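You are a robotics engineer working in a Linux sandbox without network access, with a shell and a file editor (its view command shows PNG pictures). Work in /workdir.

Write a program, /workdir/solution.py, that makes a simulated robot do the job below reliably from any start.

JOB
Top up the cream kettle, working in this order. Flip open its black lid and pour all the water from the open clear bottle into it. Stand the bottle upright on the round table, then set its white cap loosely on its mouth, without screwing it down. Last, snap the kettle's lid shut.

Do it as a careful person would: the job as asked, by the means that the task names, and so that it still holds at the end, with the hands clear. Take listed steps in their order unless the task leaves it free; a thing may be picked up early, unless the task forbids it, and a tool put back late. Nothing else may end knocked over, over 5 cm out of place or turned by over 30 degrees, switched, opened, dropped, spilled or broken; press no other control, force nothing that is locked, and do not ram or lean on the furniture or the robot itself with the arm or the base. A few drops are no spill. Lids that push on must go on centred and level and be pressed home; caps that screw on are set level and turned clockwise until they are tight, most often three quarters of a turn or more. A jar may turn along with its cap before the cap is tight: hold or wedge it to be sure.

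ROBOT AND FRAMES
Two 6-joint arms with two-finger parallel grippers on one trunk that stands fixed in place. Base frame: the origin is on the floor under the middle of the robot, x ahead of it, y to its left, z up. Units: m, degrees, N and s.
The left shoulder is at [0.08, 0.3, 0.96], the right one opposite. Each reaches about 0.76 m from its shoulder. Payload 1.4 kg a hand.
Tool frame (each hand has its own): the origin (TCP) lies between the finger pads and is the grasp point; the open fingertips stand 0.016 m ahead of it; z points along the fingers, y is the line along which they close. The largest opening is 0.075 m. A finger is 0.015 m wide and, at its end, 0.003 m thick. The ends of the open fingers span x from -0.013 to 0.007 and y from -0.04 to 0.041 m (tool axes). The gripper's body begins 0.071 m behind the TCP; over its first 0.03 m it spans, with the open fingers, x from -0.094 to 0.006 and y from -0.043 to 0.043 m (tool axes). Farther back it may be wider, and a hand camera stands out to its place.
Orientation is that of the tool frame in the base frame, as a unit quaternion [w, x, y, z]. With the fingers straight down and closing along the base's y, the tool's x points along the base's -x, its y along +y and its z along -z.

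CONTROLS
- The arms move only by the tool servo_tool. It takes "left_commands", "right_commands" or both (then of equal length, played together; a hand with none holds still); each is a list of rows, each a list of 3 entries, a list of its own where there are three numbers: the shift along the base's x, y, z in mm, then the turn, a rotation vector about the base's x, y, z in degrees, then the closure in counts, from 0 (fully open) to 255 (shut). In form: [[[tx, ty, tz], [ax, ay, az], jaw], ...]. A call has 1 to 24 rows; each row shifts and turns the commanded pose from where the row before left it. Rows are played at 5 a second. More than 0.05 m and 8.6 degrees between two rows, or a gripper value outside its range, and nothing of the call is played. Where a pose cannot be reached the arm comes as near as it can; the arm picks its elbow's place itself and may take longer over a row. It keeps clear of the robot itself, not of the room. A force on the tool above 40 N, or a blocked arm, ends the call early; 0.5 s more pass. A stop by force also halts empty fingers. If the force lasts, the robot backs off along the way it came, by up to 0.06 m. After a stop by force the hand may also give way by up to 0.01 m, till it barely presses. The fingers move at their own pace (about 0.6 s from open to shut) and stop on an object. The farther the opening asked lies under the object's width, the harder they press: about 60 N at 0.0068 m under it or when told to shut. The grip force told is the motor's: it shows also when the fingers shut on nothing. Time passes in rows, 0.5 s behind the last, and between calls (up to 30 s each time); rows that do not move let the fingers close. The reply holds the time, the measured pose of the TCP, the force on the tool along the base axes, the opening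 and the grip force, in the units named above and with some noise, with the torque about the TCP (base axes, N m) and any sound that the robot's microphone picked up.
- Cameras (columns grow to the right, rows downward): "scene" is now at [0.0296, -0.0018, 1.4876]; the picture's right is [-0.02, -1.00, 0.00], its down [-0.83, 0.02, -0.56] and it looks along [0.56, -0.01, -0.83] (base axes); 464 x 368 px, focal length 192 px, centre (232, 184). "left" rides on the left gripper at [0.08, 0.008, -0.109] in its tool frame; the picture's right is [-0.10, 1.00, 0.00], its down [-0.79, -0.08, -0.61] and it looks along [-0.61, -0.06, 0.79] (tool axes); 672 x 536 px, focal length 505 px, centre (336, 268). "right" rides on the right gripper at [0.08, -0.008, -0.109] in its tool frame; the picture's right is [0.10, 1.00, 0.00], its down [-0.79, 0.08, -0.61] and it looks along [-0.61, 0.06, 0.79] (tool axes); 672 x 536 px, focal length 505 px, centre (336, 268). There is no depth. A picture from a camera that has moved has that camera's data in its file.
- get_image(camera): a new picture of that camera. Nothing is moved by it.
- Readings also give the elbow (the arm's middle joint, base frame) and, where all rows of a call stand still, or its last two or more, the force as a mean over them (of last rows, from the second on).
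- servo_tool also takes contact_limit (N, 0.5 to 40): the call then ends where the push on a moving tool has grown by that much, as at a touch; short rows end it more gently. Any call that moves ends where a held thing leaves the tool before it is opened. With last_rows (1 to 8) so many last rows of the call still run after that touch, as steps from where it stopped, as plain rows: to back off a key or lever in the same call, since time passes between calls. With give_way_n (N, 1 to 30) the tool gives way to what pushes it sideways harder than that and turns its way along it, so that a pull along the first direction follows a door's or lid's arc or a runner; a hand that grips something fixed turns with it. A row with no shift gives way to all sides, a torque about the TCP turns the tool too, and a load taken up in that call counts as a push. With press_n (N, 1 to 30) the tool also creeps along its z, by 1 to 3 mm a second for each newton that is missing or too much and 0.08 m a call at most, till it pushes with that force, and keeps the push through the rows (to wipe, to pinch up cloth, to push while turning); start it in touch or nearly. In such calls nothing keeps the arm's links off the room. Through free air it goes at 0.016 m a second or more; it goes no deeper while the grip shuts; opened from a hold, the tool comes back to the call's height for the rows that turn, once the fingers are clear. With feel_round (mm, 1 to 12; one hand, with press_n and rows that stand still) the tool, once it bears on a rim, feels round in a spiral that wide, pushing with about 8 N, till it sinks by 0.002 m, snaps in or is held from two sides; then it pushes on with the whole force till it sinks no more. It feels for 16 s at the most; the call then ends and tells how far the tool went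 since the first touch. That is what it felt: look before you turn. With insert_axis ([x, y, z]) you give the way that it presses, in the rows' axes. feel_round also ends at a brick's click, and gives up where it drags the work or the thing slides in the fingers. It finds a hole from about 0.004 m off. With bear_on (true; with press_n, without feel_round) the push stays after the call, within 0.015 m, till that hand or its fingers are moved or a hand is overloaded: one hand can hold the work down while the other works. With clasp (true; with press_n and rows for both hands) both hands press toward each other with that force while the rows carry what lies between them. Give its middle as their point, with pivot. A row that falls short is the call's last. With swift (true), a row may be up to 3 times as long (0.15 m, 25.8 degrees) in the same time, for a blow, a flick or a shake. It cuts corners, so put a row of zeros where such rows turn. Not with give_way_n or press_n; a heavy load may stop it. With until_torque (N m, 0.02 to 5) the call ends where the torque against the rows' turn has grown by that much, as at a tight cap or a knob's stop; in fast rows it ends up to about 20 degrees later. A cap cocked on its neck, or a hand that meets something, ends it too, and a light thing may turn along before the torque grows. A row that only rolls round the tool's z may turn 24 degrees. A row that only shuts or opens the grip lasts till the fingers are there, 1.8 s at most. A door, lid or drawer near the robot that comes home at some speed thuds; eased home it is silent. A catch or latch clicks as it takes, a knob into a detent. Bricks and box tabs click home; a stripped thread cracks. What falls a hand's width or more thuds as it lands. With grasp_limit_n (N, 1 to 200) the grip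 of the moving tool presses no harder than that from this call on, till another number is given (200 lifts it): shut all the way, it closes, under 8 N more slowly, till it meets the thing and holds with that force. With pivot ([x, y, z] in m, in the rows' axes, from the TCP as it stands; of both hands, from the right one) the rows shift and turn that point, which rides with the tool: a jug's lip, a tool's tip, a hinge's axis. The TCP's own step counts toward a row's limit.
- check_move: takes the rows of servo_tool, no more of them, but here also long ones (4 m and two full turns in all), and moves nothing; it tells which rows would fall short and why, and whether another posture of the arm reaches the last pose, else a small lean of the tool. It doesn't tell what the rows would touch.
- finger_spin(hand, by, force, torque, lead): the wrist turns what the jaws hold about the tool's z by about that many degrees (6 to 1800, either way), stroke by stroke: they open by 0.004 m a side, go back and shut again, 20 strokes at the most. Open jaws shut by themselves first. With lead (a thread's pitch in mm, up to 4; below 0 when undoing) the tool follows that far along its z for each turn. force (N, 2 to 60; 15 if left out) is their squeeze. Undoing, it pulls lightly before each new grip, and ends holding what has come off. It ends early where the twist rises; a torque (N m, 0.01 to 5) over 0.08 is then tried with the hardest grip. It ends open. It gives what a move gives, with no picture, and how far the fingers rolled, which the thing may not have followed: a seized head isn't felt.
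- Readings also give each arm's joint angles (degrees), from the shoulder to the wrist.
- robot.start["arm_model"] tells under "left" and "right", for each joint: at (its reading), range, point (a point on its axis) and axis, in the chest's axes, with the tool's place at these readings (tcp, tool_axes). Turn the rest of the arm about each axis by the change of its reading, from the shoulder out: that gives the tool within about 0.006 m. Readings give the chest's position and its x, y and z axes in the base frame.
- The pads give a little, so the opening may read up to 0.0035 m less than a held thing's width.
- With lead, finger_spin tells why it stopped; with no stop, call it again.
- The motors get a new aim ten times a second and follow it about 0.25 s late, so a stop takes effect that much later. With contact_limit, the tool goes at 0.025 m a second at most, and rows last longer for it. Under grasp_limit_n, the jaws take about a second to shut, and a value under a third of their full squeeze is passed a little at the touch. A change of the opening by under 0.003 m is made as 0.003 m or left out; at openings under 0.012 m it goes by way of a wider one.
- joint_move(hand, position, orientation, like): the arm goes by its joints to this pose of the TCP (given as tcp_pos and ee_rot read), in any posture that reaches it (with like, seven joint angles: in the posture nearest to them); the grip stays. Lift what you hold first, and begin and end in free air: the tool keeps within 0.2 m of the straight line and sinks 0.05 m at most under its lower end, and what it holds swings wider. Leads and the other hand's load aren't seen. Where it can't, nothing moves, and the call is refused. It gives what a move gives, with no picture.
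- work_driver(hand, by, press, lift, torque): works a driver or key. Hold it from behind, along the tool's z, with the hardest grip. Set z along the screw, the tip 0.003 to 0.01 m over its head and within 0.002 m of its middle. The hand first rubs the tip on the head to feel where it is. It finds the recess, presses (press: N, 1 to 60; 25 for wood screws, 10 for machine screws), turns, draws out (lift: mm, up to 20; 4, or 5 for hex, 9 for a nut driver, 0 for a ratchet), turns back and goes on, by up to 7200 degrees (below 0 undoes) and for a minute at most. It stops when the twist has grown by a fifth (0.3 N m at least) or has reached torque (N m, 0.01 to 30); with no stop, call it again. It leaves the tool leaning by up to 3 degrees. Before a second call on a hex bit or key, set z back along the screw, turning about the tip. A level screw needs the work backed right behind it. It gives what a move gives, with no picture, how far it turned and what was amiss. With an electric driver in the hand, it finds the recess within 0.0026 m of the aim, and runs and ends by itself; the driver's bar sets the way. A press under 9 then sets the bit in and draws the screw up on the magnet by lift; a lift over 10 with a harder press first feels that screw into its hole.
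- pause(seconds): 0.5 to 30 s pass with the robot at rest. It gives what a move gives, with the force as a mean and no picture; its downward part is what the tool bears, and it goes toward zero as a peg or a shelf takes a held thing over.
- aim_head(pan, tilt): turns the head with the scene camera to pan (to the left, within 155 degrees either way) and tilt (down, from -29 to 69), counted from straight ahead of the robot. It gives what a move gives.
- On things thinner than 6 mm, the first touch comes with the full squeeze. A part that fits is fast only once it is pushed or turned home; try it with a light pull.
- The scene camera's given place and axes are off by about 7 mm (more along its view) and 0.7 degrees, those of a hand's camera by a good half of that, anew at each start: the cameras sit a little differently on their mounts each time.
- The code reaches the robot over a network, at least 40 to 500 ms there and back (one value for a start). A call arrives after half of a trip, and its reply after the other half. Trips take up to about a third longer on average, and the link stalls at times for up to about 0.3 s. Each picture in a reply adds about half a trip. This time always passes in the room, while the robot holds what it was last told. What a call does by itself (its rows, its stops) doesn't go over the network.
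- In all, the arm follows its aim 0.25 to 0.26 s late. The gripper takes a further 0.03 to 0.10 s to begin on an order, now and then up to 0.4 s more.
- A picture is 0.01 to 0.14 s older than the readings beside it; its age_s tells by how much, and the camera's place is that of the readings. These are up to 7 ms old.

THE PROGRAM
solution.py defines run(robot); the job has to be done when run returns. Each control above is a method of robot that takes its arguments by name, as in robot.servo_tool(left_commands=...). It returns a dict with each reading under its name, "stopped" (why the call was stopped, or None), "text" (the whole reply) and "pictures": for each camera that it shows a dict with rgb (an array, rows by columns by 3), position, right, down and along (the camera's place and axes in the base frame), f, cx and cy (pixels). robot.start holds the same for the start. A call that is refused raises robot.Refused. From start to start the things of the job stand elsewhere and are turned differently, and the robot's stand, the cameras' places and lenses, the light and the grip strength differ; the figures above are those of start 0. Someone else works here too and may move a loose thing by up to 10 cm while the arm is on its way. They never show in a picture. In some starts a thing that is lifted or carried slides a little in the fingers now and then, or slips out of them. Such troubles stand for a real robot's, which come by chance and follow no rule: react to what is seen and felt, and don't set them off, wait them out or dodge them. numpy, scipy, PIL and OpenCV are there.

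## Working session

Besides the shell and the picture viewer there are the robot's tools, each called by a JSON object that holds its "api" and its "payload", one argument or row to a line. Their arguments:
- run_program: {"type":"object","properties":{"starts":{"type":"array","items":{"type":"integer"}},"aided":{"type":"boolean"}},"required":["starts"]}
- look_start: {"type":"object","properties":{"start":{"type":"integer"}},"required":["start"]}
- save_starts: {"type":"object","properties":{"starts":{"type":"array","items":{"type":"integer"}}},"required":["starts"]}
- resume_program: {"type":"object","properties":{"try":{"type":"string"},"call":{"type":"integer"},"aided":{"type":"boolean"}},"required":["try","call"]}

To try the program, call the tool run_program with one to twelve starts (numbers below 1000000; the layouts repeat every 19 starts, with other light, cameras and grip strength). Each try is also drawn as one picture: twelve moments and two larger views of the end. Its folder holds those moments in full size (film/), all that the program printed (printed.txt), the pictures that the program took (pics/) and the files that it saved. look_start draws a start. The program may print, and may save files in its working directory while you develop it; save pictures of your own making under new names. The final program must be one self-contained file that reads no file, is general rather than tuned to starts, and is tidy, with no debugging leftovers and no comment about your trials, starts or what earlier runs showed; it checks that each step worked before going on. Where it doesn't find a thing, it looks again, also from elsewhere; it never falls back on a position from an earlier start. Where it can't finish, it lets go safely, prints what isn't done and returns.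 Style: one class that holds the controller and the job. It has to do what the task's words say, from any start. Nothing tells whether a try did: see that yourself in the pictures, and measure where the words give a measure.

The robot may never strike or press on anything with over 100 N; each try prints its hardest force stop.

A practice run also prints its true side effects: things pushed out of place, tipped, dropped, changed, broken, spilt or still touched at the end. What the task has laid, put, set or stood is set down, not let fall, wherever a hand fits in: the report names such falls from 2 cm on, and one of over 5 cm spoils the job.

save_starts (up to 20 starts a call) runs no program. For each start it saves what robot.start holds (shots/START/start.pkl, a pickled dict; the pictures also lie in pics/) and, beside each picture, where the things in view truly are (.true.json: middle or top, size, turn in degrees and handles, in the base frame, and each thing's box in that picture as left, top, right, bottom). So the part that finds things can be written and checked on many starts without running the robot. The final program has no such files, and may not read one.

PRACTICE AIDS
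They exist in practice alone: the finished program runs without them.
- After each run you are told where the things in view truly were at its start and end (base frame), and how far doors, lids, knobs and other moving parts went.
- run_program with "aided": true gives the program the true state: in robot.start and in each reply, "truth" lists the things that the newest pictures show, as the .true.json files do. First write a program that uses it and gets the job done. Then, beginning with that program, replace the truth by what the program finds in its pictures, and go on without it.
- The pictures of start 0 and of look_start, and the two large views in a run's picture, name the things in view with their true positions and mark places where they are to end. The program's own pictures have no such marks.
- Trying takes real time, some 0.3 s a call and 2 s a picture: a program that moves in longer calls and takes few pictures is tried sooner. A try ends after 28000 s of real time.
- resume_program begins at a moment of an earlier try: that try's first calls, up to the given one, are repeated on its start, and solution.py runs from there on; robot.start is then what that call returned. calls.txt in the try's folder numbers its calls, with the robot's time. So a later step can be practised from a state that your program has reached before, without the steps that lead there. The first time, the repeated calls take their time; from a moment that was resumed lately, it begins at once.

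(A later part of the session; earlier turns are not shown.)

```bash
cd /workdir; cat src/a_geom.py
```

```text
"""Top up a kettle from a bottle, cap the bottle and shut the kettle's lid.

The things are found by matching their outlines with the edges in the pictures. One Kalman
filter holds their poses together with the errors of the arms and cameras, so every picture
also calibrates the arm that took it. Moves are planned for reach and clearance in that model.
Units: m, and degrees wherever an angle is named.
"""
from itertools import product
from types import SimpleNamespace

import cv2
import numpy as np
from numpy.linalg import inv, norm
from scipy.spatial.transform import Rotation

X, Y, Z = np.eye(3)


# ---------------------------------------------------------------- frames (4 x 4, also in stacks)

def frame(position=(0, 0, 0), axes=np.eye(3)):
    position, axes = np.asarray(position, float), np.asarray(axes, float)
    pose = np.zeros(np.broadcast_shapes(position.shape[:-1], axes.shape[:-2]) + (4, 4))
    pose[..., :3, :3], pose[..., :3, 3], pose[..., 3, 3] = axes, position, 1
    return pose


def turn(axis, degrees):
    angle = np.radians(degrees)[..., None, None]
    cross = np.cross(np.eye(3), axis)
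    return frame(axes=np.eye(3) + np.sin(angle) * cross + (1 - np.cos(angle)) * (cross @ cross))


def twist(vector):
    """The frame of a shift and a rotation vector (radians)."""
    return frame(vector[:3], cv2.Rodrigues(np.array(vector[3:], float))[0])


def untwist(pose):
    return np.concatenate([pose[..., :3, 3], Rotation.from_matrix(pose[..., :3, :3]).as_rotvec()], -1)


def apply(pose, points):
    points = np.asarray(points, float)
    if points.ndim == 1:
        return pose[..., :3, :3] @ points + pose[..., :3, 3]
    return points @ np.swapaxes(pose[..., :3, :3], -1, -2) + pose[..., None, :3, 3]


def unit(vectors):
    return vectors / np.maximum(norm(vectors, axis=-1, keepdims=True), 1e-12)


def bearing(vector):
    return np.degrees(np.arctan2(vector[..., 1], vector[..., 0]))


def lean(pose):
    """The angle between a frame's z axis and the vertical."""
    return np.degrees(np.arccos(np.clip(pose[..., 2, 2], -1, 1)))


def apart(a, b):
    """The distance and the angle between two poses."""
    cosine = ((a[..., :3, :3] * b[..., :3, :3]).sum((-1, -2)) - 1) / 2
    return norm(a[..., :3, 3] - b[..., :3, 3], axis=-1), np.degrees(np.arccos(np.clip(cosine, -1, 1)))


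def between(a, b, step=0.01, degrees=3.0):
    """Evenly spaced poses from a to b, without a."""
    distance, angle = apart(a, b)
    count = int(max(distance / step, angle / degrees)) + 1
    share = np.arange(1, count + 1)[:, None] / count
    spin = Rotation.from_matrix(b[:3, :3] @ a[:3, :3].T).as_rotvec()
    return frame(a[:3, 3] + share * (b[:3, 3] - a[:3, 3]),
                 Rotation.from_rotvec(share * spin).as_matrix() @ a[:3, :3])


def grid(*values):
    """All combinations of the values, one array for each."""
    return np.array(list(product(*values)), float).T


# ---------------------------------------------------------------- the arms
# Joints here: pan (to the left), shoulder, elbow, wrist pitch, wrist yaw (to the left), roll.

SIDE = {"left": 1.0, "right": -1.0}
OTHER = {"left": "right", "right": "left"}
UPPER_ARM, FOREARM, WRIST = 0.264, np.array([0.245, 0, 0.06]), 0.074
WRIST_TO_TCP = np.array([0.044, 0, 0.1664])
LEVEL_TOOL = frame(axes=[[0, 0, 1], [0, 1, 0], [-1, 0, 0]])
LOWEST, HIGHEST = np.array([[-140, -88, 2, -88, -88, -118], [140, 118, 175, 88, 88, 118]], float)
COMPLIANCE = np.array([0.6, 0.65, 1.3, 4.0, 4.0, 6.0])  # degrees that a joint gives per N m
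PARKED = {hand: np.array([15 * side, -5, 85, 70, 0, 0]) for hand, side in SIDE.items()}
OPENING = 0.075
STAND = (0.155, 0.45, 0.895)


def arm_base(hand):
    return np.array([0.06, 0.3 * SIDE[hand], 0.96])


def tool_pose(position, yaw, pitch, roll=0.0):
    """The tool pointing along yaw, dipped by pitch, with its camera underneath at no roll."""
    return frame(position) @ turn(Z, yaw) @ turn(Y, pitch) @ turn(X, roll) @ LEVEL_TOOL


def arm_chain(hand, q):
    """The frames of shoulder, elbow, wrist pitch joint, wrist centre and tool."""
    q = np.asarray(q, float)
    shoulder = frame(arm_base(hand)) @ turn(Z, q[..., 0]) @ frame(0.02 * X) @ turn(Y, q[..., 1])
    elbow = shoulder @ frame(UPPER_ARM * Z) @ turn(Y, q[..., 2] - 90)
    pitch = elbow @ frame(FOREARM) @ turn(Y, q[..., 3])
    wrist = pitch @ frame(WRIST * X)
    tool = wrist @ turn(Z, q[..., 4]) @ turn(X, q[..., 5]) @ LEVEL_TOOL @ frame(WRIST_TO_TCP)
    return shoulder, elbow, pitch, wrist, tool


def forward(hand, q):
    return arm_chain(hand, q)[-1]


def levers(hand, q):
    """The torque that one newton of weight at the TCP puts on each joint."""
    heights = forward(hand, q[..., None, :] + 0.01 * np.eye(7, 6, -1))[..., 2, 3]
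    return (heights[..., :1] - heights[..., 1:]) / np.radians(0.01)


def inverse(hand, pose):
    """The joint angles of a tool pose and the room left to the limits (degrees, or mm of reach)."""
    wrist = apply(pose, -WRIST_TO_TCP) - arm_base(hand)
    pan = bearing(wrist)
    axes = turn(Z, -pan) @ pose
    pitch = np.arctan2(-axes[..., 2, 2], axes[..., 0, 2])
    up = np.sin(pitch)[..., None] * axes[..., 0, :2] + np.cos(pitch)[..., None] * axes[..., 2, :2]
    out = np.hypot(wrist[..., 0], wrist[..., 1]) - 0.02 - WRIST * np.cos(pitch)
    high = wrist[..., 2] + WRIST * np.sin(pitch)
    span, fore = np.hypot(out, high), norm(FOREARM)
    bend = np.arccos(np.clip((span ** 2 - UPPER_ARM ** 2 - fore ** 2) / (2 * UPPER_ARM * fore), -1, 1))
    shoulder = np.arctan2(out, high) - np.arctan2(fore * np.sin(bend), UPPER_ARM + fore * np.cos(bend))
    elbow = bend + np.arctan2(FOREARM[2], FOREARM[0])
    q = np.degrees(np.stack([np.radians(pan), shoulder, elbow,
                             (pitch - shoulder - elbow + 1.5 * np.pi) % (2 * np.pi) - np.pi,
                             np.arcsin(np.clip(axes[..., 1, 2], -1, 1)),
                             np.arctan2(up[..., 1], -up[..., 0])], -1))
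    return q, np.minimum(np.minimum(q - LOWEST, HIGHEST - q).min(-1), 1000 * (UPPER_ARM + fore - span))


def hand_balls(opening, fingertips=True):
    """Balls (x, y, z, radius) in the tool frame that fill the gripper and its camera."""
    finger = [(0.000, 0.006, -0.014, 0.006), (-0.013, 0.005, -0.014, 0.006), (-0.025, 0.005, -0.014, 0.005),
              (-0.003, 0.010, -0.031, 0.009), (-0.022, 0.010, -0.031, 0.009), (-0.040, 0.008, -0.031, 0.008),
              (-0.008, 0.016, -0.054, 0.015), (-0.036, 0.016, -0.054, 0.015), (-0.060, 0.016, -0.056, 0.015),
              (-0.082, 0.016, -0.062, 0.013)]
    if fingertips:
        finger += [(0.002, 0.002, 0.013, 0.003), (-0.004, 0.002, 0.013, 0.003),
                   (0.002, 0.003, 0.000, 0.004), (-0.013, 0.003, 0.000, 0.004)]
    balls = [(x, side * (opening / 2 + y), z, r) for x, y, z, r in finger for side in (1, -1)]
    balls += [(x, y, -0.085, 0.016) for x in (-0.078, -0.055, -0.032, -0.009) for y in (-0.04, -0.014, 0.014, 0.04)]
    balls += [(-0.044, 0, z, 0.034) for z in (-0.11, -0.14, -0.17)]
    balls += [(0.01, 0, -0.12, 0.01), (0.035, 0, -0.12, 0.012), (0.06, 0, -0.12, 0.014), (0.088, 0, -0.12, 0.026)]
    return np.array(balls)


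def arm_balls(hand, q, in_hand):
    """The centres and radii of the balls that fill an arm, given those in its tool frame."""
    shoulder, elbow, pitch, wrist, tool = arm_chain(hand, q)
    parts = [(shoulder, [(0, 0, z, 0.05) for z in (0.07, 0.14, 0.2, 0.264)]),
             (elbow, [(x, 0, 0.06, 0.04) for x in (0.06, 0.12, 0.18, 0.245)]),
             (wrist, [(-0.04, 0, 0.03, 0.03), (0, 0, 0.068, 0.042)]), (tool, in_hand)]
    return (np.concatenate([apply(link, np.array(balls)[:, :3]) for link, balls in parts], -2),
            np.concatenate([np.array(balls)[:, 3] for _, balls in parts]))


def gaps_between(balls, others):
    """How near each of a stack of sets of balls comes to another set."""
    (centres, radii), gap = balls, np.full(balls[0].shape[:-2], 0.08)
    low, high = centres.reshape(-1, 3).min(0), centres.reshape(-1, 3).max(0)
    for centre, radius in zip(*others):
        if norm(centre - np.clip(centre, low, high)) < radius + 0.12:
            gap = np.minimum(gap, (norm(centres - centre, axis=-1) - radii).min(-1) - radius)
    return gap


# ---------------------------------------------------------------- the things
# Each frame lies under the thing's axis at its foot. The kettle's x points to its handle, and
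# the lid has the kettle's frame while it is shut. Profiles are rows of (radius, height).

def arc(centre, radius, first, last, count):
    angle = np.radians(np.linspace(first, last, count))
    return centre + radius * np.stack([np.cos(angle), np.sin(angle)], 1)


TABLE_TOP, TABLE_RADIUS, WALL = 0.72, 0.2985, 0.31
KETTLE_WALL = np.array([(0.078, 0.0164), (0.0749, 0.06), (0.0697, 0.105), (0.0647, 0.15), (0.0598, 0.19)])
KETTLE_FOOT, KETTLE_RIM, KETTLE_MOUTH = 0.0754, 0.196, 0.055
HANDLE = np.insert(np.vstack([(0.06, 0.1771), arc((0.0936, 0.1514), 0.029, 90, 0, 4), (0.1226, 0.134),
                              (0.1226, 0.087), arc((0.0936, 0.0694), 0.029, 0, -90, 4), (0.075, 0.0357)]), 1, 0, 1)
HANDLE_RADIUS = 0.0114
GAUGE = np.array([(r * np.cos(np.radians(a)), r * np.sin(np.radians(a)), z) for a, r, z in
                  ((-112, 0.0772, 0.0424), (-112, 0.0664, 0.1444), (-92.5, 0.0664, 0.1444), (-92.5, 0.0772, 0.0424))])
SWITCH, SPOUT = np.array([0.047, -0.096, 0.022]), np.array([-0.062, 0, 0.18])
LID_DOME = np.vstack([arc((0.054, 0.1977), 0.0049, -15, 72, 40),
                      [(0.0555 * r, 0.2024 + 0.0056 * (1 - r * r)) for r in np.linspace(0.97, 0.05, 29)]])
LID_RADIUS, LID_BRIM, LID_PLUG, LID_CUT, LID_OPEN = 0.059, 0.1963, 0.1922, -0.039, 82.0
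HINGE, KNOB = np.array([0.0615, 0, 0.199]), np.array([-0.013, 0, 0.2216])
KNOB_HEAD = arc((0.0067, KNOB[2]), 0.0049, -85, 85, 18)
BOTTLE = np.array([(0.0308, 0.006), (0.0308, 0.1498), (0.0238, 0.1602), (0.0238, 0.175)])
BOTTLE_RADIUS, (MOUTH_RADIUS, BOTTLE_HEIGHT) = BOTTLE[0, 0], BOTTLE[-1]
CAP_RADIUS, CAP_SKIRT, CAP_SEAT = 0.0268, 0.0143, BOTTLE_HEIGHT - 0.009
WIDTH = {"bottle": 2 * BOTTLE_RADIUS, "cap": 2 * CAP_RADIUS}
CAP_PINCH = np.array([0.002, 0, 0.0168])  # the point of the fingers that meets the cap's foot
BOTTLE_GRASPS = (2, 0.125), (8, 0.111), (15, 0.095)  # the tool's pitch and its height on the bottle
NOZZLE = np.array([(0.0083, CAP_SKIRT), (0.0017, 0.05)])
FINGER = np.array([(0.0055, 0.022, -0.0465), (0.0053, 0.0075, -0.0113), (0.0053, 0.0026, 0.016),
                   (0.0048, 0, 0.0154), (-0.0057, 0, 0.0154), (-0.0188, 0, 0.0006), (-0.0568, 0.003, -0.038)])
# Pouring: the bottle's tilt, and how far its lip is short of the kettle's axis and above the rim.
POUR = np.array([(0, 0.105, 0.085), (35, 0.045, 0.075), (50, 0.028, 0.067), (85, 0.018, 0.04), (103, 0.014, 0.04),
                 (120, 0.01, 0.04)])
EXTENT = {"kettle": ((0.02, 0, 0.1), 0.13), "lid": ((0, 0, 0.205), 0.06),
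          "bottle": ((0, 0, 0.09), 0.095), "cap": ((0, 0, 0.02), 0.035)}


def lid_turn(degrees):
    return frame(HINGE) @ turn(Y, degrees) @ frame(-HINGE)


def distance_to(name, points):
    """How far points in a thing's frame lie outside it."""
    x, y, z = np.moveaxis(points, -1, 0)
    radius = np.hypot(x, y)

    def outside(side, low, high):
        end = np.maximum(low - z, z - high)
        return np.where((side > 0) & (end > 0), np.hypot(side, end), np.maximum(side, end))

    def lathed(profile, low):
        return outside(radius - np.interp(z, profile[:, 1], profile[:, 0]), low, profile[-1, 1])

    if name == "table":
        return outside(radius - TABLE_RADIUS, -0.03, 0)
    if name == "kettle":
        dx, dz = np.abs(x - 0.06) - 0.0336, np.abs(z - 0.1104) - 0.041
        loop = np.hypot(np.maximum(dx, 0), np.maximum(dz, 0)) + np.minimum(np.maximum(dx, dz), 0) - 0.029
        body = np.vstack([(KETTLE_FOOT - 0.001, 0), KETTLE_WALL, (LID_RADIUS - 0.001, KETTLE_RIM)])
        return np.minimum.reduce([lathed(body, 0), np.maximum(np.hypot(loop, y) - HANDLE_RADIUS, 0.05 - x),
                                  outside(np.hypot(x - SPOUT[0], y) - 0.021, 0.165, KETTLE_RIM),
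                                  outside(np.hypot(x - SWITCH[0], y - SWITCH[1]) - 0.02, 0.017, 0.027)])
    if name == "lid":
        plate = outside(radius - LID_RADIUS + 0.001, LID_BRIM, np.interp(radius, *LID_DOME[:10:-1].T))
        plug = outside(radius - KETTLE_MOUTH + 0.003, LID_PLUG, LID_BRIM + 0.002)
        return np.maximum(np.minimum(plate, plug), LID_CUT - x)
    if name == "knob":
        return outside(np.hypot(x - KNOB[0], y) - 0.012, LID_BRIM, KNOB[2] + 0.005)
    if name == "bottle":
        return lathed(BOTTLE, 0)
    return np.minimum(outside(radius - CAP_RADIUS, 0, CAP_SKIRT), lathed(NOZZLE, 0))


def carried(name, pose):
    """Balls that fill a thing that is carried at this pose."""
    if name == "bottle":
        balls = [(0, 0, z, BOTTLE_RADIUS) for z in np.linspace(0.031, 0.14, 7)]
        rings = (0.026, 0.005), (0.019, BOTTLE_HEIGHT - 0.005)
    else:
        balls, rings = [(0, 0, 0.025, 0.008), (0, 0, 0.044, 0.006)], [(0.022, 0.005)]
    balls = np.array(balls + [(x, y, z, 0.005) for r, z in rings for x, y in arc(0, r, 0, 324, 10)])
    return np.c_[apply(pose, balls[:, :3]), balls[:, 3]]


# Outlines as seen from an eye: points, outward normals across the line of sight, and validity.

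def along(corners, count):
    """Points and directions along a line through the corners, the same number on each stretch."""
    at = (np.arange(count) + 0.5) / count * (len(corners) - 1)
    stretch = np.diff(corners, axis=0)[at.astype(int)]
    return corners[at.astype(int)] + stretch * (at % 1)[:, None], unit(stretch)


def silhouette(profile, eye, count=None, centre=np.zeros(3)):
    points, tangents = along(profile, count) if count else (profile, unit(np.gradient(profile, axis=0)))
    (r, z), (down, out), eye = points.T, tangents.T, eye - centre
    cosine = (r + down * (eye[2] - z) / np.maximum(out, 1e-6)) / max(np.hypot(*eye[:2]), 1e-6)
    angle = np.arctan2(eye[1], eye[0]) + np.arccos(np.clip(cosine, -1, 1)) * [[1], [-1]]
    radial = np.stack([np.cos(angle), np.sin(angle), 0 * angle], -1)
    return ((radial * r[:, None] + z[:, None] * Z + centre).reshape(-1, 3),
            (radial * out[:, None] - down[:, None] * Z).reshape(-1, 3), np.tile(np.abs(cosine) < 1, 2))


def crease(points, tangents, outward, eye):
    normals = unit(np.cross(tangents, points - eye))
    return points, normals * np.where((normals * outward).sum(-1) < 0, -1, 1)[:, None], np.ones(len(points), bool)


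def ring(radius, height, eye, out, up, count):
    radial = np.insert(arc(0, 1, 0, 360, count + 1)[1:], 2, 0, 1)
    return crease(radius * radial + height * Z, np.cross(Z, radial), out * radial + up * Z, eye)


def tube(path, radius, eye, count):
    axis, tangents = along(path, count)
    sight = axis - eye - tangents * ((axis - eye) * tangents).sum(1)[:, None]
    sine = np.minimum(radius / norm(sight, axis=1, keepdims=True), 1)
    side = np.cross(tangents, unit(sight)) * np.sqrt(1 - sine ** 2)
    normals = np.vstack([side - unit(sight) * sine, -side - unit(sight) * sine])
    return np.vstack([axis, axis]) + radius * normals, normals, np.ones(2 * count, bool)


def only(outline, test):
    return outline[0], outline[1], outline[2] & test(outline[0])


def outlines(name, eye, opened):
    """A thing's outlines, each with a flag that tells whether its inner side is the darker one."""
    def facing(points):
        return (unit(points * [1, 1, 0]) * unit(eye - points)).sum(1) > 0.2

    def off_spout(points):
        return (points[:, 0] > -0.035) | (points[:, 2] < 0.14)

    if name == "table":
        return [(ring(TABLE_RADIUS, 0, eye, 1, 0, 240), False)]
    if name == "kettle":
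        sides = [along(GAUGE[[i - 1, i]], 12 if i % 2 else 3) for i in range(4)]
        points, tangents = (np.vstack(part) for part in zip(*sides))
        return [(ring(KETTLE_FOOT, 0, eye, 1, -1, 72), True),
                (only(ring(KETTLE_WALL[0, 0] + 0.0005, KETTLE_WALL[0, 1], eye, 0, 1, 72), facing), True),
                (only(silhouette(KETTLE_WALL, eye, 28), off_spout), False),
                (tube(HANDLE, HANDLE_RADIUS, eye, 33), True),
                (only(crease(points, tangents, points - GAUGE.mean(0), eye), facing), True)]
    if name == "lid":
        cut = np.array([(LID_CUT + 1e-4, y, LID_BRIM + 0.004) for y in np.linspace(-0.04, 0.04, 14)])
        rims = [silhouette(LID_DOME, eye), ring(LID_RADIUS, LID_BRIM, eye, 1, -1, 64), crease(cut, Y, -X, eye)]
        rims += [ring(KETTLE_MOUTH - 0.003, LID_PLUG, eye, 1, -1, 64)] * opened
        points, normals, valid = (np.concatenate(part) for part in zip(*rims))
        valid &= points[:, 0] > LID_CUT
        outermost = (normals @ points[valid].T).max(1) - (normals * points).sum(1) < 0.001
        return [((points, normals, valid & outermost), not opened and eye[2] > 0.35),
                (silhouette(KNOB_HEAD, eye, centre=KNOB * X), False)]
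    if name == "bottle":
        return [(silhouette(BOTTLE[:2], eye, 28), False), (silhouette(BOTTLE[1:], eye, 8), False),
                (ring(MOUTH_RADIUS, BOTTLE_HEIGHT, eye, 1, 1, 40), False),
                (only(ring(0.0265, 0, eye, 1, -1, 32), lambda p: ((eye - p) * (unit(p) - Z)).sum(1) > 0), False)]
    if name == "cap":
        return [(ring(CAP_RADIUS, CAP_SKIRT, eye, 1, 1, 40), False), (ring(CAP_RADIUS, 0, eye, 1, -1, 40), False),
                (silhouette(np.array([(CAP_RADIUS, 0), (CAP_RADIUS, CAP_SKIRT)]), eye, 4), False),
                (silhouette(NOZZLE, eye, 8), False)]
    fingers = []
    for side in (1, -1):
        stretches = [along((FINGER[i:i + 2] + OPENING / 2 * Y) * [1, side, 1], count)
                     for i, count in enumerate((14, 10, 3, 4, 8, 12))]
        points, tangents = (np.vstack(part) for part in zip(*stretches))
        fingers.append((crease(points, tangents, side * np.cross(points - eye, tangents), eye), True))
    return fingers


# ---------------------------------------------------------------- pictures

def read_picture(camera, picture):
    lab = cv2.cvtColor(np.asarray(picture["rgb"], np.float32) / 255, cv2.COLOR_RGB2Lab)
    lab[..., 0] *= np.clip(75 / np.percentile(lab[..., 0], 85), 0.9, 1.8)
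    lab[..., 1:] = cv2.GaussianBlur(lab[..., 1:], (0, 0), 1.0)
    lab = cv2.GaussianBlur(lab, (0, 0), 0.6)
    gx, gy = (cv2.Sobel(lab, cv2.CV_32F, *order, scale=1 / 8) for order in ((1, 0), (0, 1)))
    direction = np.dstack([(gx * gx - gy * gy).sum(-1), 2 * (gx * gy).sum(-1)])
    slope = np.dstack([gx[..., 0], gy[..., 0]])
    edges = np.dstack([direction / ((gx * gx + gy * gy).sum(-1, keepdims=True) + 1),
                       1.2 * slope / np.sqrt((slope * slope).sum(-1, keepdims=True) + 16)])
    white = np.median(lab[lab[..., 0] > np.percentile(lab[..., 0], 75)], axis=0)
    tinted = np.clip(np.maximum(norm(lab[..., 1:] - white[1:], axis=-1) / 4 - 1, 3.5 - 7 * lab[..., 0] / white[0]), 0, 1)
    left, _, right = np.linalg.svd(np.array([picture["right"], picture["down"], picture["along"]], float).T)
    return SimpleNamespace(camera=camera, lab=lab, edges=edges, tinted=tinted.astype(np.float32),
                           pose=frame(picture["position"], left @ right),
                           f=picture["f"], centre=np.array([picture["cx"], picture["cy"]]) - 0.5,
                           free=np.ones(lab.shape[:2], bool), grain=0.4 if camera == "scene" else 1.0)


def project(view, points):
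    return points[..., :2] / np.maximum(points[..., 2:], 1e-3) * view.f + view.centre


def sample(image, pixels, border=cv2.BORDER_CONSTANT):
    return np.concatenate([cv2.remap(image, pixels[i:i + 30000].astype(np.float32), None, cv2.INTER_LINEAR,
                                     borderMode=border) for i in range(0, len(pixels), 30000)])


def edge_field(view, blur, masked=True):
    edges = view.edges * view.free[..., None] if masked else view.edges
    return cv2.GaussianBlur(edges, (0, 0), blur) if blur else edges


def agreement(field, pixels, normals, dark):
    """How well the picture's edges run along outline points: near 1 on an edge, near 0 by chance."""
    found, (nx, ny) = sample(field, pixels), np.moveaxis(normals, -1, 0)
    return np.where(dark, found[..., 2] * nx + found[..., 3] * ny,
                    found[..., 0] * (nx * nx - ny * ny) + found[..., 1] * 2 * nx * ny)


def nearest_edges(view, marks, reach):
    """The offset along each mark's normal to the likeliest edge, and that edge's strength."""
    step = 0.5 if reach < 4 else 1.0
    steps = np.arange(-np.ceil(reach) - 1, np.ceil(reach) + 1.01, step)
    across = marks.pixels[:, None] + marks.normals[:, None] * steps[:, None]
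    tangents = (marks.normals[:, ::-1] * [1, -1])[:, None] * view.grain
    profile = sum(sample(view.lab, across + k * tangents, cv2.BORDER_REPLICATE) for k in (-1.5, 0, 1.5)) / 3
    slope = np.gradient(profile, step, axis=1)
    size = np.where(marks.dark[:, None], np.maximum(slope[..., 0], 0) / 2, np.sqrt((slope ** 2 * [1, 2, 2]).sum(-1)))
    before, here, after = size[:, :-2], size[:, 1:-1], size[:, 2:]
    strength = here / (here + 1.5) * ((here >= before) & (here > after))
    offset = steps[1:-1] + step * np.clip((before - after) / np.minimum(2 * (before + after) - 4 * here, -1e-6), -1, 1)
    best = np.arange(len(size)), (strength * np.exp(-0.5 * (steps[1:-1] / reach) ** 2)).argmax(1)
    return offset[best], strength[best]
```

```bash
cd /workdir; cat src/b_est.py
```

```text
class Failure(Exception):
    """A step of the job that cannot be done."""


BLOCKS = ["scene", "table", "kettle", "lid", "bottle", "cap"] + [
    hand + part for hand in SIDE for part in ("_joints", "_slack", "_mount")]
SLOT = {name: slice(6 * i, 6 * i + 6) for i, name in enumerate(BLOCKS)}
SIZE = 6 * len(BLOCKS)
SLACK = (2.0, 2.0, 2.0, 0.3, 0.3, 0.3)
FAINT = ("table", "bottle", "cap")
FOUND = {"table": 0.4, "kettle": 0.55, "bottle": 0.5, "cap": 0.42}


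def variances(spread):
    """The covariance of a pose with these standard deviations in mm and degrees."""
    return np.diag(np.r_[np.array(spread[:3]) / 1000, np.radians(spread[3:])] ** 2)


def parts(name):
    return [name, "lid"] if name == "kettle" else [name] if name else []


def best(plans, trouble):
    if not plans:
        raise Failure(trouble)
    return max(plans, key=lambda plan: plan.merit)


class KettleJob:
    def __init__(self, robot):
        self.robot = robot
        self.note(robot.start)
        self.command = dict(self.read)
        self.jaw = {hand: 0 for hand in SIDE}
        self.load = {hand: 0.0 for hand in SIDE}
        self.trim = {hand: np.zeros(6) for hand in SIDE}
        self.holder = {"bottle": None, "cap": None}
        self.known, self.view, self.heard, self.attempt = [], None, "", 0
        self.mean = {name: np.zeros(6) if name.endswith("_joints") else np.eye(4) for name in BLOCKS}
        self.cov = np.zeros((SIZE, SIZE))
        self.doubt("scene", (4, 4, 7, 0.5, 0.5, 0.5))
        self.given = {"scene": read_picture("scene", robot.start["pictures"]["scene"]).pose}
        for hand in SIDE:
            self.given[hand] = inv(self.read[hand]) @ read_picture(hand, robot.start["pictures"][hand]).pose
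            self.doubt(hand + "_slack", SLACK)
            self.doubt(hand + "_mount", (2.5, 2.5, 5, 0.25, 0.25, 0.25))
            self.cov[SLOT[hand + "_joints"], SLOT[hand + "_joints"]] = np.diag(
                np.radians([0.9, 1.4, 1.7, 2.8, 2.2, 3.8]) ** 2)

    # ------------------------------------------------------------ the model of the scene

    def note(self, reply):
        self.state = reply
        self.read = {hand: frame(reply[hand + "_tcp_pos"],
                                 Rotation.from_quat(np.roll(reply[hand + "_ee_rot"], -1)).as_matrix()) for hand in SIDE}

    def joints(self, hand):
        pan, shoulder, _, elbow, pitch, yaw, roll = self.state[hand + "_joint angles"]
        return np.array([-SIDE[hand] * pan, shoulder, elbow, pitch, SIDE[hand] * (yaw - 90), -SIDE[hand] * roll])

    def true_joints(self, hand):
        return self.joints(hand) + np.degrees(self.mean[hand + "_joints"])

    def shifted(self, change):
        return {name: value + change[SLOT[name]] if name.endswith("_joints") else value @ twist(change[SLOT[name]])
                for name, value in self.mean.items()}

    def frames(self, change=None):
        """The estimated poses of the tools, cameras and things, after a change of the estimate."""
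        mean = self.mean if change is None else self.shifted(change)
        poses = {"scene_camera": self.given["scene"] @ mean["scene"], "table": mean["table"], "kettle": mean["kettle"]}
        poses["lid"] = poses["knob"] = mean["kettle"] @ frame(HINGE) @ mean["lid"] @ frame(-HINGE)
        for hand in SIDE:
            read, true = forward(hand, self.joints(hand) + np.degrees([np.zeros(6), mean[hand + "_joints"]]))
            poses[hand] = true @ inv(read) @ self.read[hand] @ mean[hand + "_slack"]
            poses[hand + "_camera"] = poses[hand] @ self.given[hand] @ mean[hand + "_mount"]
        for name, holder in self.holder.items():
            poses[name] = poses[holder] @ mean[name] if holder else mean[name]
        return poses

    def pose(self, name):
        return self.frames()[name]

    def lid_angle(self):
        return np.degrees(untwist(self.mean["lid"])[4])

    def doubt(self, name, spread, pivot=(0, 0, 0)):
        """Add doubt about a pose, with its turns taken about a point of its frame."""
        lever = np.eye(6)
        lever[:3, 3:] = np.cross(np.eye(3), pivot)
        self.cov[SLOT[name], SLOT[name]] += lever @ variances(spread) @ lever.T

    def put(self, name, pose, spread):
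        """Start a thing's estimate afresh."""
        self.mean[name] = pose
        self.cov[SLOT[name], :] = self.cov[:, SLOT[name]] = 0
        self.doubt(name, spread)
        if name not in self.known:
            self.known.append(name)

    def stand(self, name, pose, spread):
        """Start afresh with a thing that stands upright on the table."""
        upright = frame([*pose[:2, 3], TABLE_TOP]) @ turn(Z, bearing(pose[:2, 0]) * (name == "kettle"))
        self.put(name, upright, (spread, spread, 0, 0, 0, spread if name == "kettle" else 0))

    def set_lid(self, angle, spread=0):
        self.put("lid", turn(Y, angle), (0, 0, 0, 0, spread, 0))

    def loosen(self, hand, kept):
        """Keep only a share of what is known about the arm's play, which changes as it moves."""
        slot = SLOT[hand + "_slack"]
        self.mean[hand + "_slack"] = twist(kept * untwist(self.mean[hand + "_slack"]))
        self.cov[slot, :] *= kept
        self.cov[:, slot] *= kept
        self.cov[slot, slot] += (1 - kept ** 2) * variances(SLACK)

    # ------------------------------------------------------------ matching the model with a picture

    def cover(self, view):
        """Mark the pixels that the robot itself fills."""
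        poses, covered = self.frames(), np.zeros(view.free.shape, np.uint8)
        to_camera = inv(poses[view.camera + "_camera"])
        if view.camera == "scene":
            for hand in SIDE:
                centres, radii = arm_balls(hand, self.true_joints(hand), hand_balls(self.state[hand + "_width"]))
                centres = apply(to_camera, centres)
                for pixel, size in zip(project(view, centres), view.f * radii / np.maximum(centres[:, 2], 0.05)):
                    cv2.circle(covered, tuple(np.clip(pixel, -9999, 9999).astype(int).tolist()), int(size + 2), 1, -1)
        else:
            half = self.state[view.camera + "_width"] / 2
            finger = np.vstack([FINGER, [(0.006, 0.03, -0.055), (0.006, 0.03, -0.07), (0.006, 0, -0.07)]])
            body = grid((-0.09, 0.006), (-0.06, 0.06), (-0.064, -0.09)).T
            for corners in (finger + half * Y, (finger + half * Y) * [1, -1, 1], body):
                pixels = project(view, apply(to_camera @ poses[view.camera], corners))
                cv2.fillConvexPoly(covered, cv2.convexHull(pixels.astype(np.int32)), 1)
            covered = cv2.dilate(covered, np.ones((13, 13), np.uint8))
        view.free = covered == 0

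    def hidden(self, view, poses, points, owners, blockers):
        """Which points the things, or the arm opposite the camera, hide from it; the bottle shows its own far side."""
        eye, hidden = poses[view.camera + "_camera"][:3, 3], np.zeros(len(points), bool)
        length, sight = norm(eye - points, axis=1), unit(eye - points)
        for name in blockers:
            middle, size = EXTENT[name]
            nearest = ((apply(poses[name], middle) - points) * sight).sum(1)
            first, last = np.clip(nearest - size, 0.002, length), np.clip(nearest + size, 0.002, length)
            steps = first[:, None] + (last - first)[:, None] * np.linspace(0, 1, 24) ** 1.3
            rays = apply(inv(poses[name]), points[:, None] + sight[:, None] * steps[..., None])
            hidden |= (distance_to(name, rays) < -0.0003).any(1) & (name != "bottle" or owners != name)
        if view.camera in SIDE:
            hand = OTHER[view.camera]
            centres, radii = arm_balls(hand, self.true_joints(hand), hand_balls(self.state[hand + "_width"]))
            offsets = centres - points[:, None]
            nearest = np.clip((offsets * sight[:, None]).sum(-1), 0, length[:, None])
            hidden |= (norm(offsets - nearest[..., None] * sight[:, None], axis=-1) < radii + 0.002).any(1)
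        return hidden

    def marks(self, view, poses, names, blockers=None, clipped=True):
        """The outline points of the named things that the camera should see."""
        if blockers is None:
            blockers = [name for name in self.known if name != "table"]
        camera, pieces = poses[view.camera + "_camera"], []
        for name in names:
            to_camera = inv(camera) @ poses[name]
            for (points, normals, valid), dark in outlines(name, inv(to_camera)[:3, 3], int(self.lid_angle() > 20)):
                seen = apply(to_camera, points)
                pixels = project(view, seen)
                valid = valid & (seen[:, 2] > 0.03)
                if clipped:
                    valid &= (pixels > 3).all(1) & (pixels < np.array(view.free.shape[::-1]) - 4).all(1)
                    if name not in SIDE:
                        valid[valid] = view.free[tuple(pixels[valid].astype(int).T[::-1])]
                kept = np.flatnonzero(valid)
                kept = kept[np.unique(pixels[kept] // (4 * view.grain) @ [1, 10000], return_index=True)[1]]
                pieces.append((np.full(len(kept), name), apply(poses[name], points[kept]),
                              normals[kept] @ poses[name][:3, :3].T, pixels[kept], np.full(len(kept), dark)))
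        owners, points, normals, pixels, dark = (np.concatenate(part) for part in zip(*pieces))
        shown = np.isin(owners, list(SIDE)) | ~self.hidden(view, poses, points + 0.001 * normals, owners, blockers)
        return SimpleNamespace(names=owners[shown], points=points[shown], across=normals[shown], pixels=pixels[shown],
                               normals=unit((normals[shown] @ camera[:3, :3])[:, :2]), dark=dark[shown])

    def sensitivities(self, view, names):
        """How each thing moves in the camera's frame (shift and turn) with each estimated value."""
        def seen(change):
            poses = self.frames(change)
            return inv(poses[view.camera + "_camera"]) @ np.array([poses[name] for name in names])

        rates, back = np.zeros((len(names), 6, SIZE)), inv(seen(None))
        for i in np.flatnonzero(np.diag(self.cov) > 0):
            rates[..., i] = untwist(seen(np.eye(SIZE)[i] * 1e-5) @ back) / 1e-5
        return dict(zip(names, rates))

    @staticmethod
    def pixel_rates(view, poses, marks, rates):
        points = apply(inv(poses[view.camera + "_camera"]), marks.points)
        rates = np.array([rates[name] for name in marks.names])
        motion = rates[:, :3] + np.cross(rates[:, 3:], points[..., None], axis=1)
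        return (motion[:, :2] - (points[:, :2] / points[:, 2:])[..., None] * motion[:, 2:]) * (
            view.f / points[:, 2, None, None])

    def rough_fit(self, view, names, rates):
        """The change of the estimate, drawn from its doubt, under which the outlines agree best."""
        poses = self.frames()
        marks = self.marks(view, poses, names)
        if len(marks.names) < 10:
            return np.zeros(SIZE)
        values, vectors = np.linalg.eigh(self.cov)
        root = vectors * np.sqrt(np.maximum(values, 0))
        moves = self.pixel_rates(view, poses, marks, rates) @ root
        _, sizes, modes = np.linalg.svd((moves * marks.normals[..., None]).sum(1), full_matrices=False)
        sizes = sizes / np.sqrt(len(moves)) / view.grain
        modes, sizes = modes[sizes > 0.4][:12], sizes[sizes > 0.4][:12]
        if not len(modes):
            return np.zeros(SIZE)
        moves, random = (moves @ modes.T).astype(np.float32), np.random.default_rng(0)
        tries = random.normal(size=(int(np.clip(300 * sizes[0], 500, 6000)), len(modes))) * 1.3
        tries[0] = 0
        for blur, keep in ((5, 60), (4, 40), (3, 30), (2.5, 20), (2, 10), (1.5, 1)):
            field = edge_field(view, blur * view.grain, masked=names[0] not in SIDE)
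            pixels = marks.pixels + np.einsum("pik,tk->tpi", moves, tries.astype(np.float32), optimize=True)
            score = agreement(field, pixels, marks.normals, marks.dark).mean(1) * blur - 0.004 * (tries ** 2).sum(1)
            best = tries[np.argsort(-score)[:keep]]
            tries = np.repeat(best, 900 // keep, 0)
            tries = np.vstack([best, tries + random.normal(size=tries.shape) * np.minimum(0.5 * blur / sizes, 0.6)])
        return root @ modes.T @ best[0]

    def fit(self, view, names, rough=True):
        """Fit the estimate to a picture, without keeping the result yet."""
        rates = self.sensitivities(view, names)
        change = self.rough_fit(view, names, rates) if rough else np.zeros(SIZE)
        information = np.zeros((SIZE, SIZE))
        for reach in np.array([7, 5, 4, 3, 3]) * (1 + view.grain) / 2:
            poses = self.frames(change)
            marks = self.marks(view, poses, names)
            if not len(marks.names):
                break
            offsets, strengths = nearest_edges(view, marks, reach)
            slopes = (self.pixel_rates(view, poses, marks, rates) * marks.normals[..., None]).sum(1)
            weights = strengths / (1 + (offsets / (0.35 * reach)) ** 2) ** 2
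            for name in names:
                own = marks.names == name
                weights[own] *= min(1, 40 / max(own.sum(), 1))
            information = slopes.T @ (slopes * weights[:, None])
            change = self.cov @ np.linalg.solve(np.eye(SIZE) + information @ self.cov,
                                                slopes.T @ (weights * (offsets + slopes @ change)))
        marks = self.marks(view, self.frames(change), names)
        counts = {name: int((marks.names == name).sum()) for name in names}
        scores = dict.fromkeys(names, 0.0)
        if len(marks.names):
            agree = agreement(edge_field(view, 0.7 * view.grain, False), marks.pixels[None], marks.normals, marks.dark)[0]
            scores = {name: agree[marks.names == name].sum() / max(counts[name], 1) for name in names}
        return SimpleNamespace(change=change, information=information, counts=counts, scores=scores,
                               support=sum((scores[name] - 0.35) * counts[name] for name in names))

    def keep(self, fitted):
        self.mean = self.shifted(fitted.change)
        cov = self.cov @ inv(np.eye(SIZE) + fitted.information @ self.cov)
        self.cov = (cov + cov.T) / 2

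    def blemish(self, view, name, places):
        """A cap is white, so colour or dark where it would be counts against a place."""
        if name != "cap":
            return np.zeros(len(places))
        top = np.insert(np.vstack([arc(0, 0.008, 0, 240, 3), arc(0, 0.02, 0, 315, 8)]), 2, CAP_SKIRT / 2, 1)
        pixels = project(view, apply(inv(self.pose(view.camera + "_camera")), places[:, None] + top))
        return 0.6 * sample(view.tinted * view.free, pixels).mean(1)

    def scan(self, view, name, around, radius, count=3):
        """The likeliest places for a thing that stands within the radius of a point."""
        poses, step = self.frames(), 0.004 if name in ("bottle", "cap") else 0.007
        camera = poses[view.camera + "_camera"]
        places = grid(*[np.arange(-radius, radius, step)] * 2, [0]).T
        places = places[norm(places, axis=1) < radius] + [*around[:2], TABLE_TOP]
        if name != "table":
            places = places[norm(places - poses["table"][:3, 3], axis=1) < TABLE_RADIUS - 0.03]
            middles = apply(inv(camera), places + EXTENT[name][0][2] * Z)
            places = places[(middles[:, 2] > 0.08) & (np.abs(project(view, middles) / view.centre - 1) < 1.1).all(1)]
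        if name in ("bottle", "cap"):
            others = [other for other in ("kettle", "bottle") if other != name and other in self.standing()]
            for other in others:
                places = places[distance_to(other, apply(inv(poses[other]), places + 0.01 * Z)) > 0.02]
            places = places[~self.hidden(view, poses, places + EXTENT[name][0][2] * Z, name, others)]
        if not len(places):
            return []
        stands = frame(places) @ turn(Z, bearing(camera[:3, 3] - places))
        typical = stands[norm(places - places.mean(0), axis=1).argmin()]
        names = parts(name)
        field, found = edge_field(view, 2.2 * view.grain + 0.2), []
        for yaw in range(0, 360, 15) if name == "kettle" else [0]:
            poses[name] = typical @ turn(Z, yaw)
            if name == "kettle":
                poses["lid"] = poses[name] @ lid_turn(self.lid_angle())
            marks = self.marks(view, poses, names, [n for n in names if n != "table"], False)
            some = slice(None, None, len(marks.dark) // 120 + 1)
            moved = (inv(camera) @ stands @ inv(typical)).astype(np.float32)
            normals = unit((marks.across[some] @ np.swapaxes(moved[:, :3, :3], 1, 2))[..., :2])
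            pixels = project(view, apply(moved, marks.points[some]))
            found.append((agreement(field, pixels, normals, marks.dark[some]).mean(1) - self.blemish(view, name, places),
                          np.full(len(places), yaw)))
        scores, yaws = (np.concatenate(part) for part in zip(*found))
        places, best = np.tile(np.arange(len(places)), len(found)), []
        while len(best) < count and scores.max() > 0:
            i = scores.argmax()
            best.append(stands[places[i]] @ turn(Z, yaws[i]))
            near = norm(stands[places, :3, 3] - best[-1][:3, 3], axis=1) < 0.025
            scores[near & (np.abs((yaws - yaws[i] + 180) % 360 - 180) < 40)] = 0
        return best

    def weigh_place(self, view, name, place, rough=False):
        """Fit a standing thing near a place, leaving the estimate as it is."""
        before, names = (dict(self.mean), self.cov, self.known), parts(name)
        self.cov, self.known = np.zeros((SIZE, SIZE)), list(dict.fromkeys(self.known + names))
        self.stand(name, place, 6)
        fitted = self.fit(view, names, rough)
        place = self.frames(fitted.change)[name]
        self.mean, self.cov, self.known = before
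        score = sum(fitted.scores[n] * fitted.counts[n] for n in names) / max(sum(fitted.counts.values()), 40)
        score -= self.blemish(view, name, place[None, :3, 3])[0]
        return SimpleNamespace(place=place, score=score, merit=fitted.support / 150 if name == "kettle" else score)

    def search(self, view, name, around, radius):
        """The best place for a standing thing."""
        return max([self.weigh_place(view, name, place) for place in self.scan(view, name, around, radius)],
                   key=lambda found: found.merit, default=SimpleNamespace(place=frame(around), score=0))

    def match(self, view, names):
        """Update the estimate from those of the named things that the picture bears out."""
        for _ in range(3):
            if not names:
                break
            fitted = self.fit(view, names)
            shown = [name for name in names if fitted.counts[name]]
            names = [name for name in shown if fitted.scores[name] > (0.35 if name in FAINT else 0.45)]
            if names and sum(fitted.counts[name] for name in shown if name not in names) < 8:
                self.keep(fitted)
                return {name: fitted.scores[name] for name in names if fitted.counts[name] >= 12}
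        return {}

    def picture(self, camera):
        view = read_picture(camera, self.robot.get_image(camera=camera)["pictures"][camera])
        if camera in SIDE:
            self.read[camera] = view.pose @ inv(self.given[camera])
        else:
            self.given[camera] = view.pose
        self.cover(view)
        return view

    def follow_up(self, view, name, radius):
        """Search round a standing thing's place, and start afresh if it has been moved."""
        here = self.mean[name]
        found = self.search(view, name, here[:3, 3], radius)
        distance, angle = apart(here, found.place)
        if found.score < FOUND[name] or distance < 0.01 and angle < 8:
            return False
        if self.weigh_place(view, name, here, rough=True).merit + 0.08 > found.merit:
            return False
        self.stand(name, found.place, 8)
        return True

    def follow_slide(self, view):
        """Find how far the held bottle has slid along its axis."""
        hold, options = self.mean["bottle"], []
        for slide in np.arange(0, BOTTLE_HEIGHT - inv(hold)[2, 3], 0.022):
            self.mean["bottle"] = hold @ frame(-slide * Z)
            fitted = self.fit(view, ["bottle"])
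            options.append((fitted.support - 5 * (slide > 0) - 99 * (slide > 0 and fitted.scores["bottle"] < 0.55), slide))
        self.mean["bottle"] = hold @ frame(-max(options, default=(0, 0))[1] * Z)

    def look(self, camera, target=None, radius=0.13):
        """Take a picture and update the estimate; gives the scores of the things that it shows."""
        view = self.view = self.picture(camera)
        seen = self.match(view, [name for name in self.known if name not in parts(target)])
        for name in self.standing():
            if name != target and name not in seen and len(self.marks(view, self.frames(), [name]).names) > 25 \
                    and camera != "scene" and self.follow_up(view, name, 0.13):
                seen.update(self.match(view, parts(name)))
        if target in self.standing():
            self.follow_up(view, target, radius)
        elif target == "bottle" and self.holder[target] != camera:
            self.follow_slide(view)
        return {**seen, **self.match(view, parts(target))}

    def standing(self):
        return [name for name in self.known if name in FOUND and name != "table" and not self.holder.get(name)]
```

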